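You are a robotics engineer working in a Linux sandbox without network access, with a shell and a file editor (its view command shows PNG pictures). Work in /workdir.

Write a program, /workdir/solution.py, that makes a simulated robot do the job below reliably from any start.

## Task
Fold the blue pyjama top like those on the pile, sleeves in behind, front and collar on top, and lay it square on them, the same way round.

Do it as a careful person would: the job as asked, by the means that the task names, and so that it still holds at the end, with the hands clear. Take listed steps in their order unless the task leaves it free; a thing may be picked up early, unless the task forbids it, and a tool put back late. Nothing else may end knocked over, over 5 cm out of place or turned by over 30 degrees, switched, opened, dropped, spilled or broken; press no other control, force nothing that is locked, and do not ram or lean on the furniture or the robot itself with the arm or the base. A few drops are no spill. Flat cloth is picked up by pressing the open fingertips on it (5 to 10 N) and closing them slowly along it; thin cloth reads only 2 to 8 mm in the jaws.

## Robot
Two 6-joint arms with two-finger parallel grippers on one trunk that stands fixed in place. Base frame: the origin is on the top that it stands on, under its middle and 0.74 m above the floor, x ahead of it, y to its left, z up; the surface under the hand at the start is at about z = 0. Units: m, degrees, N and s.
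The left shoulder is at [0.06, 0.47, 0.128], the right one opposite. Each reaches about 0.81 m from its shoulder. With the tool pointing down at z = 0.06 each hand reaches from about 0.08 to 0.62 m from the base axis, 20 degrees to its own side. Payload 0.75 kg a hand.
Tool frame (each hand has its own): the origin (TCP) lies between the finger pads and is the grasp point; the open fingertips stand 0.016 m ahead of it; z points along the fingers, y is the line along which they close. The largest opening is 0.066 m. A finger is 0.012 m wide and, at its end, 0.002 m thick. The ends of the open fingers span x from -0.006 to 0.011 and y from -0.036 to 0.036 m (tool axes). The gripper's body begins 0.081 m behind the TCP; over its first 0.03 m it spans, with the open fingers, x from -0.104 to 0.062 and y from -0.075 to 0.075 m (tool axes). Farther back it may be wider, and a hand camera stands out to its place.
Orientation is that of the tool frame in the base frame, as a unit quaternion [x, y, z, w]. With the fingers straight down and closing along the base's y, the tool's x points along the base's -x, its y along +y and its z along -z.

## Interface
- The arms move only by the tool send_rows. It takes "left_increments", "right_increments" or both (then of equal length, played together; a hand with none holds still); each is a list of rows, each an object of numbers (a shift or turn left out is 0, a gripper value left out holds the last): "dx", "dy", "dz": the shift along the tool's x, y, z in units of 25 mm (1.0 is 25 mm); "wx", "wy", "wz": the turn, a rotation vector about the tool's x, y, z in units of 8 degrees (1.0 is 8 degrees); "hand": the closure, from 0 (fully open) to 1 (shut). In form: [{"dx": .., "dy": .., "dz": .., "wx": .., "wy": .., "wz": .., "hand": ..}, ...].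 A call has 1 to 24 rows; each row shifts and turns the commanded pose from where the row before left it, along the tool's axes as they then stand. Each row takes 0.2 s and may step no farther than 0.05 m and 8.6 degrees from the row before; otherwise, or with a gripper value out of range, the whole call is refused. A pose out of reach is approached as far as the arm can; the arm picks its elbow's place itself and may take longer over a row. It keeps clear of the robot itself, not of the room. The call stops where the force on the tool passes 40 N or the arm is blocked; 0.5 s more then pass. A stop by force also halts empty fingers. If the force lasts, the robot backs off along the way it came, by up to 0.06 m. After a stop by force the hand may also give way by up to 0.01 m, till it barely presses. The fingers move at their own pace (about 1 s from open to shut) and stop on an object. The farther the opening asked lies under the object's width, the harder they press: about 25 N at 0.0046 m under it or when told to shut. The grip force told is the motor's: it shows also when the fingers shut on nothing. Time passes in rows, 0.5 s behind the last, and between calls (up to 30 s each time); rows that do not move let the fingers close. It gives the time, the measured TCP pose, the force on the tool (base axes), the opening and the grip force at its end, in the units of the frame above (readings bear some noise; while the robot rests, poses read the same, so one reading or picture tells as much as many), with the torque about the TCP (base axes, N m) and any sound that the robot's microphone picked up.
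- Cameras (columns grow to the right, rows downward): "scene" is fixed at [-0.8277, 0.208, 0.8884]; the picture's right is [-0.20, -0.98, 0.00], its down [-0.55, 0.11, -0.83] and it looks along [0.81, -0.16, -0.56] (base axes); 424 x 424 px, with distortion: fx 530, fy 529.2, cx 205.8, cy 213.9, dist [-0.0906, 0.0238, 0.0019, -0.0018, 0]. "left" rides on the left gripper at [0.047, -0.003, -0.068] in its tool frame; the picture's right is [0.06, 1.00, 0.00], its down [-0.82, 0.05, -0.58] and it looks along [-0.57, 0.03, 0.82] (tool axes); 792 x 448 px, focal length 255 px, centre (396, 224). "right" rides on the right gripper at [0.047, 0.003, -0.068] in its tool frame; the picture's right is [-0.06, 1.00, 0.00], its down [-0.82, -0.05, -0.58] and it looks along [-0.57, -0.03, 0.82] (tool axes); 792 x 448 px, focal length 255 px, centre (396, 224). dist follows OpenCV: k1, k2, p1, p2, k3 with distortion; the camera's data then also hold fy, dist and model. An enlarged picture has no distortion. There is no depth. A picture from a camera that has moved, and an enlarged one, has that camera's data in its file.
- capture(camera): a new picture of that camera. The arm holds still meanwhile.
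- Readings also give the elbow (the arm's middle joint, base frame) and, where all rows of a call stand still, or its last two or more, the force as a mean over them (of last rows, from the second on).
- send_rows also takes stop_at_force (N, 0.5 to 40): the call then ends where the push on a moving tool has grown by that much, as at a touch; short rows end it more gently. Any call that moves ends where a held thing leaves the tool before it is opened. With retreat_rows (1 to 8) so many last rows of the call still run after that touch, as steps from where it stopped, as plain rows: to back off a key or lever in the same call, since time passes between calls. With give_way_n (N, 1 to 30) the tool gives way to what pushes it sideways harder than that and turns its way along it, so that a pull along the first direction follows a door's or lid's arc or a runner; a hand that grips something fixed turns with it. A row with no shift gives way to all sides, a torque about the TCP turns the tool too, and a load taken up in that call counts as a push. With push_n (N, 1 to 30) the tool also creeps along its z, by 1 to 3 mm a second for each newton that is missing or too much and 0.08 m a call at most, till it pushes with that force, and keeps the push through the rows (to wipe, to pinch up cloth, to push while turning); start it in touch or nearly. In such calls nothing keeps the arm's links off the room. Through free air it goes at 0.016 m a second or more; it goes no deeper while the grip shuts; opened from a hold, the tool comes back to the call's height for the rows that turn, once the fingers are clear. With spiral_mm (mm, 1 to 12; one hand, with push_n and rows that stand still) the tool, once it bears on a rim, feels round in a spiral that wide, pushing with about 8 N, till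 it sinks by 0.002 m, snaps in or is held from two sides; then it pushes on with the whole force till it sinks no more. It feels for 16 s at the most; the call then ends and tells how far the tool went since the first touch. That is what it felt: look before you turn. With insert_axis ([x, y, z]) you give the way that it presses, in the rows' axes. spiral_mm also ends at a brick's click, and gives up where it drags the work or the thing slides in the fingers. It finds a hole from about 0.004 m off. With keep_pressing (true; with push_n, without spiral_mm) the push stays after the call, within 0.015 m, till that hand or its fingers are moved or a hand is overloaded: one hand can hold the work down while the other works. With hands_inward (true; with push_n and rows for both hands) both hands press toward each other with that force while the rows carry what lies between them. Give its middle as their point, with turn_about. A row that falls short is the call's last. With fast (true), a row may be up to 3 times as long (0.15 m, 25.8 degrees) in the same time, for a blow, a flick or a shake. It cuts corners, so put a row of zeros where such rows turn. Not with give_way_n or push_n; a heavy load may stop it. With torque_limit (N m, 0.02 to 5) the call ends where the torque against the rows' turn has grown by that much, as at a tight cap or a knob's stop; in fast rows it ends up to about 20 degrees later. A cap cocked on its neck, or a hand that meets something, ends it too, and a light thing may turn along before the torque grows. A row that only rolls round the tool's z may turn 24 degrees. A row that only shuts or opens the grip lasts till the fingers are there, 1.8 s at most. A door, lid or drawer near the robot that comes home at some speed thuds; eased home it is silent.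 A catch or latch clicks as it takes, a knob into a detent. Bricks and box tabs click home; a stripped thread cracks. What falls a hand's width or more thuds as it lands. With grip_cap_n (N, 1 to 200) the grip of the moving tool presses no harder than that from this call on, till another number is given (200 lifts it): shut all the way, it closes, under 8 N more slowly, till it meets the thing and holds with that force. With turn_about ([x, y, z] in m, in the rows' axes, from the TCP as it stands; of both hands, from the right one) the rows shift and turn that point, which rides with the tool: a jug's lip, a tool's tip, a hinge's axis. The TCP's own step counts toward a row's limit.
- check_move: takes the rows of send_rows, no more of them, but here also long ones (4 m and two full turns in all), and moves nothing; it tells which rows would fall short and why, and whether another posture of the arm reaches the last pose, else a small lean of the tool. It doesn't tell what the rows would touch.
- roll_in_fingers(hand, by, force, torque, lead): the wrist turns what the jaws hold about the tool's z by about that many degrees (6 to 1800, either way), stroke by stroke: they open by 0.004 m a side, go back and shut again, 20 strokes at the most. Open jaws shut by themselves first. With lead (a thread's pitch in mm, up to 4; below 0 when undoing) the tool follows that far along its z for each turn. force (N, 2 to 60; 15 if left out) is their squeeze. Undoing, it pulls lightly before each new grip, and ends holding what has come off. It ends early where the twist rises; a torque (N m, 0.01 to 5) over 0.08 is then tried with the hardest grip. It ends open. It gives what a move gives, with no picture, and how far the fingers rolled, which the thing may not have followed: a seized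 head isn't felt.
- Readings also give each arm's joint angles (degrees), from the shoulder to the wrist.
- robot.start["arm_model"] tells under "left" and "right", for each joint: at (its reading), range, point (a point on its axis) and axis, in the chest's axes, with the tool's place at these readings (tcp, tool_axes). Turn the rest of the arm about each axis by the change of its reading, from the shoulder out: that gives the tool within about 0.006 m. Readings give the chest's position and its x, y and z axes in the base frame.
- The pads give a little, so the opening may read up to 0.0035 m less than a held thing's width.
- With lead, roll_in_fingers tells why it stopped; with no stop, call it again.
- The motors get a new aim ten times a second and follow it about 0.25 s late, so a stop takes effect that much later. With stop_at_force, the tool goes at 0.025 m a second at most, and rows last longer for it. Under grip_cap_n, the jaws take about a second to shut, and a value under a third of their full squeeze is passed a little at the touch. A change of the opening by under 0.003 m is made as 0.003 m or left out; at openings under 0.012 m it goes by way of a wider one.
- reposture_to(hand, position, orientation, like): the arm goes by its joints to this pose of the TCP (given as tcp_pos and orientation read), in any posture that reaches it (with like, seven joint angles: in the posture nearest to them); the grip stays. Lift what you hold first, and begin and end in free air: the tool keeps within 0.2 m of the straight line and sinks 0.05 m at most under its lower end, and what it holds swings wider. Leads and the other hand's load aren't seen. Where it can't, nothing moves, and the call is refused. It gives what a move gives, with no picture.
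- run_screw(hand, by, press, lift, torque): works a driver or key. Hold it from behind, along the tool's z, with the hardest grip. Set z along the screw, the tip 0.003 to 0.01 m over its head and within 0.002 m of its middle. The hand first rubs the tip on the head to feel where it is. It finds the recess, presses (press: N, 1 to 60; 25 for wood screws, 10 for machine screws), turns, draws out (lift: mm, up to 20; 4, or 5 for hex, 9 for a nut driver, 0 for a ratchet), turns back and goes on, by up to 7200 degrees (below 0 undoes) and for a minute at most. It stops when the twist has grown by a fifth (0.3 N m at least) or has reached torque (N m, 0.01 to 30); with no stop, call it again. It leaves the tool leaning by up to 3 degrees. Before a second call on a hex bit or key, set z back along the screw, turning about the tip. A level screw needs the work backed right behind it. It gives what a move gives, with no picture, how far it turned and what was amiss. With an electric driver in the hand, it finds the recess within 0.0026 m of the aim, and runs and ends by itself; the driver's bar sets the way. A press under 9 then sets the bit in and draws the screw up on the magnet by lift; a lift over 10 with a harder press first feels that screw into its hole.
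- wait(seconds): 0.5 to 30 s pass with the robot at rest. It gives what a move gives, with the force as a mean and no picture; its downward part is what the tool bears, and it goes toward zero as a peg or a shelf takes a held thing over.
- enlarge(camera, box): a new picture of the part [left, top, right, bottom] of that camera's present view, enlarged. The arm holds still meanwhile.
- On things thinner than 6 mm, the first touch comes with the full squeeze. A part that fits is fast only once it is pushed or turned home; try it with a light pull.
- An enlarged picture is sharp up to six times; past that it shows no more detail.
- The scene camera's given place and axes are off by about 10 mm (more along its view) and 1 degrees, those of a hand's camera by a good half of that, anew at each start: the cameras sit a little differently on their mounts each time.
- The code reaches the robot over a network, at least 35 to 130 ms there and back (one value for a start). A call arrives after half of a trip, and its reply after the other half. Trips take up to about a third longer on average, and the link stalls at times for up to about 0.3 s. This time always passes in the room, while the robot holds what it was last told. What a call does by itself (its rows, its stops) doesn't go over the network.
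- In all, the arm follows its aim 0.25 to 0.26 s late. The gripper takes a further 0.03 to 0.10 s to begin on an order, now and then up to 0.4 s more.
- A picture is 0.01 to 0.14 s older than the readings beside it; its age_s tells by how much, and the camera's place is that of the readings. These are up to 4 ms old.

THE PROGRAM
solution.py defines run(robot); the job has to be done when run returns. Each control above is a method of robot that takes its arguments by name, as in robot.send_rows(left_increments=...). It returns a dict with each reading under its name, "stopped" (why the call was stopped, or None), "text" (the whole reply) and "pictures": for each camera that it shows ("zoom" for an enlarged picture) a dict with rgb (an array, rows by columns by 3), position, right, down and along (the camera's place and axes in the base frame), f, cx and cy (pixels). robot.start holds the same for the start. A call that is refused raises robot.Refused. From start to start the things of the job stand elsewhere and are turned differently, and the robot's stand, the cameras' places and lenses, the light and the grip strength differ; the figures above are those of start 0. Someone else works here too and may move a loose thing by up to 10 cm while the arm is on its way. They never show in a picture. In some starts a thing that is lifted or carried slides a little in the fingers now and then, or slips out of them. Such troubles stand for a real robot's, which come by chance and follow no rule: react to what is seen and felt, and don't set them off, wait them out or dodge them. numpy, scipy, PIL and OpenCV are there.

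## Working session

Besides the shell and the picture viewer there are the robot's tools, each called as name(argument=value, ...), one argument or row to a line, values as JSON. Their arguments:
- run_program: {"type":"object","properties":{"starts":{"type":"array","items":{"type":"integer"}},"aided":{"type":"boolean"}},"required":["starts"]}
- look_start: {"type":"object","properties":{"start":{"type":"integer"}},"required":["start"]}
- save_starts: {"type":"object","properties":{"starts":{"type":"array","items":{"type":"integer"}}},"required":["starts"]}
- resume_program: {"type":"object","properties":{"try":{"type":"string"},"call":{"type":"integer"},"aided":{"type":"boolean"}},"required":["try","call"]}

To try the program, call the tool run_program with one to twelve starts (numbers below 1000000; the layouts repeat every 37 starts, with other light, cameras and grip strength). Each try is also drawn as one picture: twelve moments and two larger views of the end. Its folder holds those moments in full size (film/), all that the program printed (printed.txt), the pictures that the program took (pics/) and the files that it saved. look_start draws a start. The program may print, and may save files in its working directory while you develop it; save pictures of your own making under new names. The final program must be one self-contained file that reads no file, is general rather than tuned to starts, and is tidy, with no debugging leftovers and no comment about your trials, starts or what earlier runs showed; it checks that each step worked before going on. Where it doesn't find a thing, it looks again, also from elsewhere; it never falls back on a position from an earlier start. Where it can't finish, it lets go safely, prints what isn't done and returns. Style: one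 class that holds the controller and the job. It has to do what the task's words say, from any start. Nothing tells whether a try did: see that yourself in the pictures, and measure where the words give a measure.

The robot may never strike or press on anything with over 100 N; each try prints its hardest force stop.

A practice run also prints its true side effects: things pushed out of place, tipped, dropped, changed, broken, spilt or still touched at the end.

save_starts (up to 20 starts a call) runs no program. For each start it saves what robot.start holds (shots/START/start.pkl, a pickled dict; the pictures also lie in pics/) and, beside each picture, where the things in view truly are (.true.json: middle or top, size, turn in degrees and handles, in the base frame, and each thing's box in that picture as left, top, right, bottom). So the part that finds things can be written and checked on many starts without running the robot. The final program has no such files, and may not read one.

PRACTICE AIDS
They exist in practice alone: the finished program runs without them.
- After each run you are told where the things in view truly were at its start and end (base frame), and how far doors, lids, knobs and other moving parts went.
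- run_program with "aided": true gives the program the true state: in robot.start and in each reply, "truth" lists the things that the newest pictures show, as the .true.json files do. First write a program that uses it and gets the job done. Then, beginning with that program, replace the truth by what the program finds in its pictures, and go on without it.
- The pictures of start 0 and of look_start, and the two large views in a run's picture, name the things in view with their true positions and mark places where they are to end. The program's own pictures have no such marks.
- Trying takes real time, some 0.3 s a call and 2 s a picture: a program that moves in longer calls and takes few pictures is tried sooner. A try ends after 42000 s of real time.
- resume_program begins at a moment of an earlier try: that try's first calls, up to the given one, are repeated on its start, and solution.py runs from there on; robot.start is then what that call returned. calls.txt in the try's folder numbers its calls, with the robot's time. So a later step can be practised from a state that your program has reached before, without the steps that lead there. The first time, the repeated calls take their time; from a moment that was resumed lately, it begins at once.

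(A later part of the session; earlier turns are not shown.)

View /workdir/v/a.png

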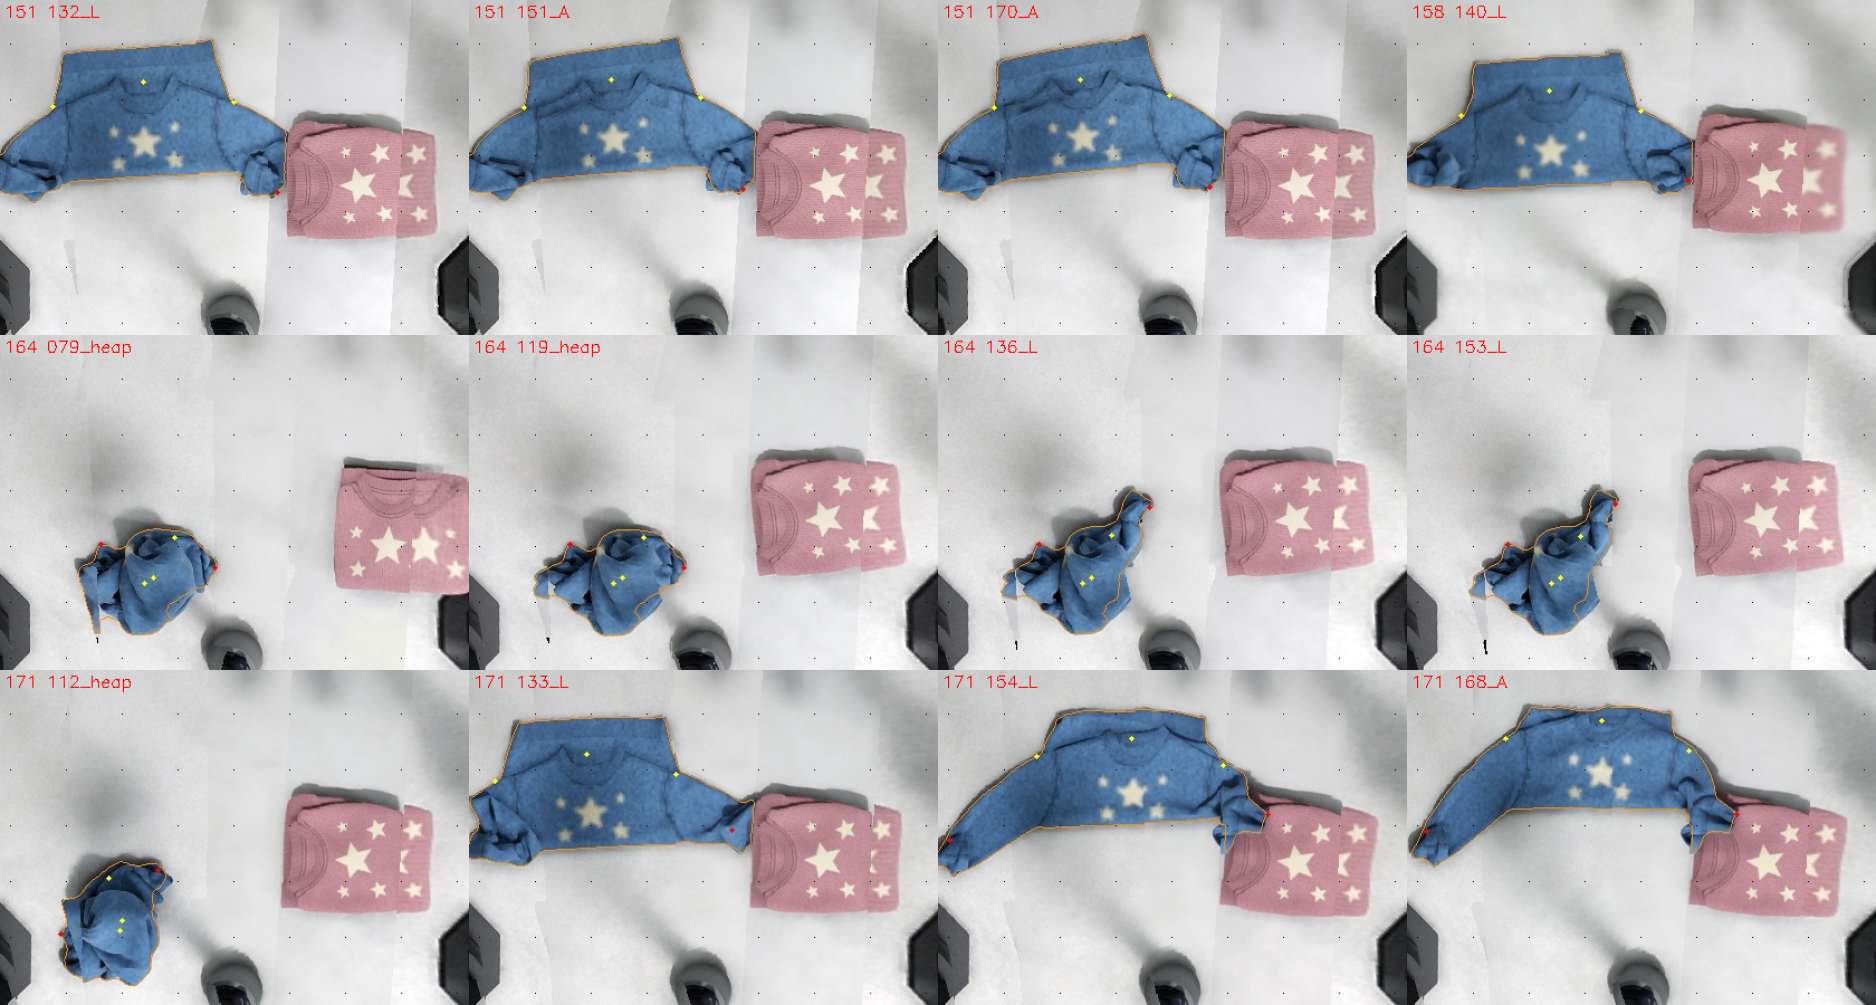

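```bash
cd /workdir && wc -l src/*.py && cat src/a_head.py
```

```text
   391 src/a_head.py
   470 src/b_ctrl.py
   114 src/c1_push.py
    67 src/c2_spread.py
    58 src/c3_fold.py
   157 src/dev.py
    27 src/e10.py
     8 src/e11.py
    26 src/e12.py
    27 src/e13.py
    12 src/e14.py
    22 src/e4.py
    27 src/e5.py
    90 src/e6.py
   112 src/e7.py
    69 src/e8.py
    31 src/e9.py
  1708 total
"""Fold the blue pyjama top and lay it on the pile."""
import itertools

import cv2
import numpy as np
from scipy import ndimage
from scipy.optimize import least_squares
from scipy.spatial.transform import Rotation

SIDES = ("left", "right")
SIGN = {"left": 1, "right": -1}
OTHER = {"left": "right", "right": "left"}
UP = np.array([0.0, 0.0, 1.0])

# The arm: shoulder, links, joint limits, and the fingers in the tool frame.
SHOULDER = {hand: np.array([0.06, 0.47 * SIGN[hand], 0.128]) for hand in SIDES}
UPPER_ARM, FOREARM, HAND = np.array([0.06, 0.0, 0.3]), 0.3, 0.2
JOINT_MIN = np.array([-165.0, -96.0, 28.0, -115.0, 12.0, -162.0])
JOINT_MAX = np.array([165.0, 64.0, 168.0, 115.0, 117.0, 162.0])
FLANGE_TO_TOOL = np.array([[0.0, 0.0, 1.0], [0.0, 1.0, 0.0], [-1.0, 0.0, 0.0]])
FINGER_TIPS = np.array([[0.0063, -0.0347, 0.02], [0.0063, 0.0347, 0.02]])
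TIP = 0.016

# The hand as balls (x, y, z in the tool frame, radius), and what stands round it (radius, height).
HAND_BALLS = np.array(
    [[x, side * y, z, radius] for side in (1, -1) for x, y, z, radius in (
        (0.004, 0.039, -0.002, 0.008), (-0.003, 0.049, -0.046, 0.011), (-0.007, 0.07, -0.088, 0.012),
        (-0.098, 0.015, -0.113, 0.014), (0.0, 0.04, -0.105, 0.018))]
    + [[0.053, 0, -0.086, 0.009], [0, 0, -0.03, 0.01], [-0.055, 0, -0.12, 0.015], [0, 0, -0.159, 0.041],
       [0, 0, -0.203, 0.028]])
BALL_RADII = np.r_[HAND_BALLS[:, 3], np.full(6, 0.04)]
ARM_BASE, POST_FOOT = (0.117, 0.096), (0.055, 0.072)
WORK_DEPTH = 0.56

# The pile: half its side and its height. Pushed this far off its middle, it slides along these curves (1/m).
HALF, HALF_SEEN, PILE_TOP = 0.1, 0.092, 0.05
PUSH_OFFSETS, PUSH_CURVES = np.array([-0.054, -0.04, 0.0, 0.04, 0.054]), np.array([-6.5, -3.5, 0.0, 3.5, 6.5])
PUSH_LEVEL = 0.01
PUSH_STYLES = [(hand, style) for style in ((30, 0), (30, 180), (18, 0), (18, 180)) for hand in SIDES]

# The print on a folded top: x across it, y toward the collar, z above the table.
STARS = np.array([[-0.0094, -0.0209, 0.0492], [0.0398, -0.0552, 0.0513], [-0.0565, -0.0582, 0.0493],
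                  [-0.0616, -0.0008, 0.0421], [0.0437, 0.0009, 0.0421]])

# The blue top, from its middle line: where a cuff is when it is stretched, where a shoulder is pinched, where it is
# folded lengthwise. Hung by its cuffs it doubles over at the armpits, and its neck lies YOKE from that fold.
CUFF, SHOULDER_PINCH, SIDE_FOLD, YOKE = 0.39, 0.183, 0.1, 0.172

HELD, ALL_LAYERS = 0.0012, 0.0028
HALF_SPAN = 0.347
COLLAR, NECK_PINCH, NECK_OPENINGS, NECK_FORCE = 0.12, (0.085, 0.088), (0.03, 0.035, 0.04), 4.0
SPREAD_WAY = [(-0.02, 0.36), (0.0, 0.31), (0.11, 0.18), (0.235, 0.09)]
ALIGN_WAY = lambda shift: [(0, 0.055), (shift, 0.05), (shift, 0.008)]
LINE_PULL, LINE_OPENINGS, LINE_ENDS = 0.0, (0.045, 0.052, 0.06), (0.018, 0.08)
RISE = [(0, 0.1, 0, 0.08, 0), (0, 0.08, 0, 0.22, 0), (0.25, 0.055, 0, 0.31, 0), (0.5, 0.03, 0, 0.40, 0), (0.75, 0, 0, 0.49, 0), (1, -0.03, 0, 0.57, 0)]

# The way on which the hanging top is laid in pleats: across the pile, toward its collar, above its top, and how much
# higher the folded end is held.
HANG = [(-0.04, 0.14, 0.53, 0), (-0.04, 0.085, 0.53, 0)]
PLEATS = [[(-0.035, 0.085, 0.5, 0), (0.07, 0.07, 0.40, 0)], [(-0.05, 0.01, 0.275, 0), (-0.115, 0, 0.205, 0)],
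          [(-0.09, 0, 0.185, 0), (-0.02, 0, 0.145, 0)], [(0.05, 0, 0.09, 0), (0.1, 0, 0.04, 0)]]
SWEEP = 0.0

# The map of the table: its columns run along x and its rows along y.
CELL, MAP_CORNER, MAP_SHAPE = 0.002, np.array([-0.2, -0.7]), (700, 450)
MAP = np.stack(np.meshgrid(np.arange(MAP_SHAPE[1]), np.arange(MAP_SHAPE[0])), -1) * CELL + MAP_CORNER

# Spread of the joints' zero errors (degrees) and of the camera's seat (mm, degrees).
ERROR_SPREAD = np.array([1.5, 1.0, 1.2, 2.5, 2.5, 2.5, 4.0, 4.0, 4.0, 0.6, 0.6, 0.6])


class GiveUp(Exception):
    """A step cannot be done."""


def closure_for(opening):
    return 1 - opening / 0.066


def unit(v):
    v = np.asarray(v, float)
    return v / np.linalg.norm(v)


def angle_of(x, y):
    return np.degrees(np.arctan2(y, x))


def heading(v):
    return angle_of(v[..., 0], v[..., 1])


def direction(angle):
    return np.stack([np.cos(np.radians(angle)), np.sin(np.radians(angle))], -1)


def wrap(angle):
    return (angle + 180.0) % 360.0 - 180.0


def at(xy, z):
    """Points of the plane, given a third value."""
    return np.stack(np.broadcast_arrays(xy[..., 0], xy[..., 1], z), -1)


def rot(axis, angle):
    """Rotation by so many degrees about axis 0, 1 or 2."""
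    c, s = np.cos(np.radians(angle)), np.sin(np.radians(angle))
    i, j = (axis + 1) % 3, (axis + 2) % 3
    m = np.zeros(np.shape(angle) + (3, 3))
    m[..., axis, axis], m[..., i, i], m[..., i, j], m[..., j, i], m[..., j, j] = 1.0, c, -s, s, c
    return m


def tool(yaw, lean=0.0, roll=0.0):
    """Fingers down, leaning toward the heading yaw and closing across it, then rolled."""
    return rot(2, yaw) @ rot(1, 180.0 - lean) @ rot(2, -roll)


def touching(xy, axes, z=0.0):
    """The pose at which the fingertips stand on the level z at xy."""
    drop = -TIP * axes[..., 2, 2] + np.maximum(0.006 * axes[..., 2, 0], -0.011 * axes[..., 2, 0])
    return at(xy - TIP * axes[..., :2, 2], z + drop), axes


def forward(hand, q):
    """TCP position and tool axes for six joint angles."""
    s = -SIGN[hand]
    upper = rot(2, s * q[..., 0]) @ rot(1, q[..., 1])
    fore = upper @ rot(1, q[..., 2] - 90.0)
    flange = fore @ rot(0, s * q[..., 3]) @ rot(1, q[..., 4]) @ rot(0, s * q[..., 5])
    return SHOULDER[hand] + upper @ UPPER_ARM + FOREARM * fore[..., 0] + HAND * flange[..., 0], flange @ FLANGE_TO_TOOL


def inverse(hand, p, axes):
    """Elbow-up joint angles for TCP poses; not a number beyond the arm's length."""
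    s, upper = -SIGN[hand], np.linalg.norm(UPPER_ARM)
    wrist = p - HAND * axes[..., 2] - SHOULDER[hand]
    out, span = np.hypot(wrist[..., 0], wrist[..., 1]), np.linalg.norm(wrist, axis=-1)
    span = np.where((span > 0.06) & (span < upper + FOREARM), span, np.nan)
    rise = np.arctan2(wrist[..., 2], out) + np.arccos((upper ** 2 + span ** 2 - FOREARM ** 2) / (2 * upper * span))
    shoulder = 90.0 - np.degrees(rise + np.arctan2(UPPER_ARM[0], UPPER_ARM[2]))
    dip = -angle_of(out - upper * np.cos(rise), wrist[..., 2] - upper * np.sin(rise))
    m = np.swapaxes(rot(2, heading(wrist)) @ rot(1, dip), -1, -2) @ axes @ FLANGE_TO_TOOL.T
    return np.stack([s * heading(wrist), shoulder, dip - shoulder + 90.0, s * angle_of(-m[..., 2, 0], m[..., 1, 0]),
                     np.degrees(np.arccos(np.clip(m[..., 0, 0], -1, 1))), s * angle_of(m[..., 0, 2], m[..., 0, 1])], -1)


def arm_balls(hand, p, axes):
    """Centres of the balls that cover hand and forearm, and the upper arm's direction."""
    q = inverse(hand, p, axes)
    upper = rot(2, -SIGN[hand] * q[..., 0]) @ rot(1, q[..., 1])
    wrist, elbow = (p - HAND * axes[..., 2])[..., None, :], (SHOULDER[hand] + upper @ UPPER_ARM)[..., None, :]
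    centres = [p[..., None, :] + HAND_BALLS[:, :3] @ np.swapaxes(axes, -1, -2),
               wrist + np.linspace(0, 1, 7)[1:, None] * (elbow - wrist)]
    return np.concatenate(centres, -2), upper[..., 2]


def clearance(hand, p, axes):
    """Room between the arm and its own base, its upper arm and the post."""
    centres, upper = arm_balls(hand, p, axes)

    def from_drum(xy, radius, height):
        return np.maximum(np.linalg.norm(centres[..., :2] - xy, axis=-1) - radius, centres[..., 2] - height)

    offset = centres - SHOULDER[hand]
    along = np.clip((offset * upper[..., None, :]).sum(-1), 0.0, 0.3)[..., None] * upper[..., None, :]
    own = np.minimum(from_drum(SHOULDER[hand][:2], *ARM_BASE), np.linalg.norm(offset - along, axis=-1) - 0.057)
    own[..., len(HAND_BALLS):] = np.inf
    pole = np.hypot(centres[..., 0] - 0.033 + 0.34 * centres[..., 2], centres[..., 1]) - 0.023
    return (np.minimum(np.minimum(own, pole), from_drum(0.0, *POST_FOOT)) - BALL_RADII).min(-1)


def separation(left, right):
    """Room between the two arms in these poses."""
    a, b = arm_balls("left", *left)[0], arm_balls("right", *right)[0]
    gaps = np.linalg.norm(a[..., :, None, :] - b[..., None, :, :], axis=-1) - BALL_RADII[:, None] - BALL_RADII
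    return gaps.min((-1, -2))


def reaches(hand, p, axes, room=0.012):
    """Whether the arm takes these poses with its joints off their limits and with room to spare."""
    q = inverse(hand, p, axes)
    front = (arm_balls(hand, p, axes)[0][..., 0] + BALL_RADII).max(-1)
    return ((q > JOINT_MIN) & (q < JOINT_MAX)).all(-1) & (clearance(hand, p, axes) > room) & (front < WORK_DEPTH)


def pushed(pile, side, curve, length):
    """A pile's pose (x, y, yaw) after a push along an arc, and the pose of the fingertips behind it."""
    turn = np.degrees(curve * length)
    start = pile[..., 2] + 90.0 * side
    centre = pile[..., :2] + (length * np.sinc(turn / 360))[..., None] * direction(start + turn / 2)
    aside = np.interp(curve, PUSH_CURVES, PUSH_OFFSETS)[..., None]
    tips = centre - HALF * direction(start + turn) + aside * direction(start + turn - 90)
    return at(centre, pile[..., 2] + turn), at(tips, start + turn)


def pushing_pose(tips, style, z=PUSH_LEVEL):
    return touching(tips[..., :2], tool(tips[..., 2], *style), z)


def pose_miss(pile, goal):
    """How far piles are from a pose, with 4 degrees counted as a centimetre."""
    return np.hypot(np.linalg.norm(pile[..., :2] - goal[:2], axis=-1), wrap(pile[..., 2] - goal[2]) / 400)


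def project(view, points):
    """Pixels and depths of points of the base frame."""
    v = (np.asarray(points) - view["origin"]) @ view["axes"]
    return view["centre"] + view["f"] * v[..., :2] / np.maximum(v[..., 2:], 1e-3), v[..., 2]


def on_plane(view, pixels, z=0.0):
    """Where the rays of pixels meet the level z."""
    xy = (np.asarray(pixels, float) - view["centre"]) / view["f"]
    rays = np.concatenate([xy, np.ones_like(xy[..., :1])], -1) @ view["axes"].T
    return view["origin"] + rays * (z - view["origin"][2]) / np.minimum(rays[..., 2:], -1e-3)


def fit_rigid(model, seen):
    """Turn (degrees) and shift that lay model points on seen points, in the plane."""
    a, b = model - model.mean(0), seen - seen.mean(0)
    angle = angle_of((a * b).sum(), (a[:, 0] * b[:, 1] - a[:, 1] * b[:, 0]).sum())
    return angle, seen.mean(0) - rot(2, angle)[:2, :2] @ model.mean(0)


def largest_blob(mask):
    labels, count = ndimage.label(mask, np.ones((3, 3)))
    return labels == 1 + np.argmax(np.bincount(labels.ravel())[1:]) if count else mask


def disc(radius):
    return cv2.getStructuringElement(cv2.MORPH_ELLIPSE, (2 * radius + 1, 2 * radius + 1))


def opened(mask, radius):
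    return cv2.morphologyEx(mask.astype(np.uint8), cv2.MORPH_OPEN, disc(radius)) > 0


def closed(mask, radius):
    return cv2.morphologyEx(mask.astype(np.uint8), cv2.MORPH_CLOSE, disc(radius)) > 0


def grown(mask, radius):
    return cv2.dilate(mask.astype(np.uint8), disc(radius)) > 0


def colours(view):
    """The picture's channels, smoothed and scaled so that the table is white."""
    rgb = cv2.GaussianBlur(view["rgb"].astype(np.float32), (0, 0), 0.9) / view["white"]
    return rgb[..., 0], rgb[..., 1], rgb[..., 2]


def solid(mask):
    """A mask of cloth on the map with its specks dropped and its print filled in."""
    return ndimage.binary_fill_holes(closed(opened(mask, 1), 9))


def pink_mask(channels):
    r, g, b = channels
    return opened((r + 0.02 > 1.17 * (g + 0.02)) & (b > 0.97 * g) & (r < 2.3 * g) & (r > 0.12), 1)


def blue_mask(rgb):
    """The blue cloth in a picture whose colours are scaled so that the table is white."""
    r, g, b = np.moveaxis(cv2.GaussianBlur(rgb, (0, 0), 0.7), -1, 0)
    return (b - r > 0.055 + 0.14 * b) & (g - r > 0.33 * (b - r)) & (b > g)


def green_mask(rgb):
    r, g, b = np.moveaxis(cv2.GaussianBlur(rgb, (0, 0), 0.7), -1, 0)
    return opened((g > 1.15 * r + 0.01) & (g > 1.08 * b + 0.01), 1)


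def print_blobs(view, cloth):
    """Middles and areas of the light patches that the cloth's mask encloses."""
    red = colours(view)[0] + colours(view)[1]
    labels, count = ndimage.label(ndimage.binary_fill_holes(cloth) & ~cloth)
    blobs = []
    for index in range(1, count + 1):
        hole = labels == index
        if hole.sum() < 6:
            continue
        near = grown(hole, 2)
        ground, light = np.median(red[grown(hole, 4) & ~near]), np.percentile(red[hole], 90)
        if light > 1.15 * ground and np.percentile(red[near], 3) > 0.6 * ground:
            weight = np.clip(((red - ground) / (light - ground) - 0.2) / 0.6, 0, 1) * near
            blobs.append((*ndimage.center_of_mass(weight)[::-1], weight.sum()))
    return np.array(sorted(blobs, key=lambda blob: -blob[2])[:8]).reshape(-1, 3)


def match_stars(view, cloth, z):
    """Which stars of the print show at which pixels, or None."""
    blobs = print_blobs(view, cloth)
    if len(blobs) < 4:
        return None
    seen, model, best = on_plane(view, blobs[:, :2], z)[:, :2], STARS[:, :2], None
    for big, other, star in itertools.product(range(2), range(len(seen)), range(1, 5)):
        if other == big:
            continue
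        got = complex(*(seen[other] - seen[big])) / complex(*(model[star] - model[0]))
        if not 0.7 < abs(got) < 1.4:
            continue
        laid = (model - model[0]) @ np.array([[got.real, got.imag], [-got.imag, got.real]]) + seen[big]
        gaps = np.linalg.norm(laid[:, None] - seen[None], axis=2)
        cost = np.minimum(gaps.min(1), 0.018).sum() + 0.02 * big
        stars = np.flatnonzero(gaps.min(1) < 0.018)
        if len(stars) >= 4 and (best is None or cost < best[0]):
            best = (cost, stars, blobs[gaps.argmin(1)[stars], :2])
    return best and best[1:]


def finger_tips(brightest):
    """Pixels of the open fingers' upper corners, from each pixel's greatest brightness so far."""
    labels, _ = ndimage.label(opened(brightest[:300] < 0.55, 1))
    tips = []
    for side, column in ((1, 190), (-1, 600)):
        rows, cols = np.nonzero(labels == np.bincount(labels[200:260, column], minlength=2)[1:].argmax() + 1)
        if not len(rows):
            return None
        corner = np.argmax(side * cols - 1.5 * rows)
        tips.append([cols[corner], rows[corner]])
    tips = np.array(tips, float)
    return tips if (np.abs(tips - [[303, 175], [489, 175]]) < 45).all() else None


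def to_cell(xy):
    """Column and row in the map of the table."""
    return (np.asarray(xy)[..., :2] - MAP_CORNER) / CELL


def on_map(image, xy):
    """The values of a map at spots of the table."""
    column, row = np.moveaxis(np.rint(to_cell(xy)).astype(int), -1, 0)
    return image[row.clip(0, MAP_SHAPE[0] - 1), column.clip(0, MAP_SHAPE[1] - 1)]


def far_edge(mosaic):
    """The x at which the table ends, or as far as the hands may go."""
    logs = np.log(cv2.GaussianBlur(mosaic, (0, 0), 1.0) + 0.02)
    logs[ndimage.minimum_filter(mosaic.min(2), 5) < 0.25] = np.nan
    features = np.dstack([logs[..., 0] - logs[..., 2], 0.4 * logs[..., 1]])[np.abs(MAP[:, 0, 1]) < 0.4]
    step = np.linalg.norm(features[:, 6:] - features[:, :-6], axis=2)
    share = ndimage.maximum_filter1d(step > 0.045, 9, axis=1).sum(0) / np.isfinite(step).sum(0).clip(150)
    edges = MAP[0, 3:-3, 0][(share > 0.7) & (MAP[0, 3:-3, 0] > 0.3)]
    return min(edges[0] + 0.008, WORK_DEPTH) if len(edges) else WORK_DEPTH


def fit_square(inside, shown, expected):
    """The pose (x, y, yaw) of a square of the pile's size that best covers a mask of the map."""
    evidence = np.where(shown, np.where(inside, 1, -1), 0).astype(np.float32)
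    near = np.linalg.norm(MAP - expected[:2], axis=2) < 0.16
    offsets = np.stack(np.meshgrid(*[np.arange(-80, 81)] * 2), -1) * CELL
    offers = []
    for yaw in expected[2] + np.arange(-44, 45, 2):
        beyond = np.abs(offsets @ rot(2, yaw)[:2, :2]).max(-1) - HALF_SEEN
        score = near * cv2.filter2D(evidence, -1, np.clip(0.5 - beyond / 0.03, 0, 1).astype(np.float32))
        offers.append((score.max() * (CELL / HALF_SEEN / 2) ** 2, *MAP[np.unravel_index(score.argmax(), MAP_SHAPE)], yaw))
    return np.array(max(offers)[1:]) if max(offers)[0] > 0.45 else None


def farthest_spots(mask):
    """Two spots just inside the ends of a mask's longest chord, the left one first."""
    cells = MAP[mask]
    rim = cv2.convexHull(cells.astype(np.float32))[:, 0]
    spans = np.linalg.norm(rim[:, None] - rim, axis=2)
    ends = rim[list(np.unravel_index(spans.argmax(), spans.shape))]
    return [cells[np.linalg.norm(cells - end, axis=1) < 0.026].mean(0) for end in ends[np.argsort(-ends[:, 1])]]


def extent(cells, axis, where):
    """From where to where along an axis cells lie, on the line at which the other coordinate has a value."""
    on_line = cells[np.abs(cells[:, 1 - axis] - where) < 0.003, axis]
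    return (on_line.min(), on_line.max()) if len(on_line) else (0.0, 0.0)


def measure_top(cloth, mosaic, toward):
    """The measures of the top as it lies doubled over with its print up and its collar about toward; else None."""
    star = largest_blob(opened(cloth & ~blue_mask(mosaic) & (mosaic[..., 0] > 0.45), 1))
    if star.sum() * CELL ** 2 < 0.0004:
        return None
    star, across = MAP[star].mean(0), np.linspace(-0.12, 0.12, 17)
    axes = rot(2, heading(toward))[:2, :2]
    edges = np.array([extent((MAP[cloth] - star) @ axes, 0, v) for v in across])
    slopes, offsets = np.polyfit(across, edges, 1)
    origin, axes = star + offsets[0] * toward, axes @ rot(2, -np.degrees(np.arctan(slopes[0])))[:2, :2]
    cells, length = (MAP[cloth] - origin) @ axes, offsets[1] - offsets[0]
    return dict(origin=origin, axes=axes, length=length, star=-offsets[0], skew=slopes[1] - slopes[0],
                waves=np.abs(edges - offsets - across[:, None] * slopes).max(0),
                hem=np.array(extent(cells[np.abs(cells[:, 1]) < 0.19], 1, length - 0.02)),
                shoulders={sign: extent(cells, 0, sign * SHOULDER_PINCH)[1] for sign in (1, -1)})
```

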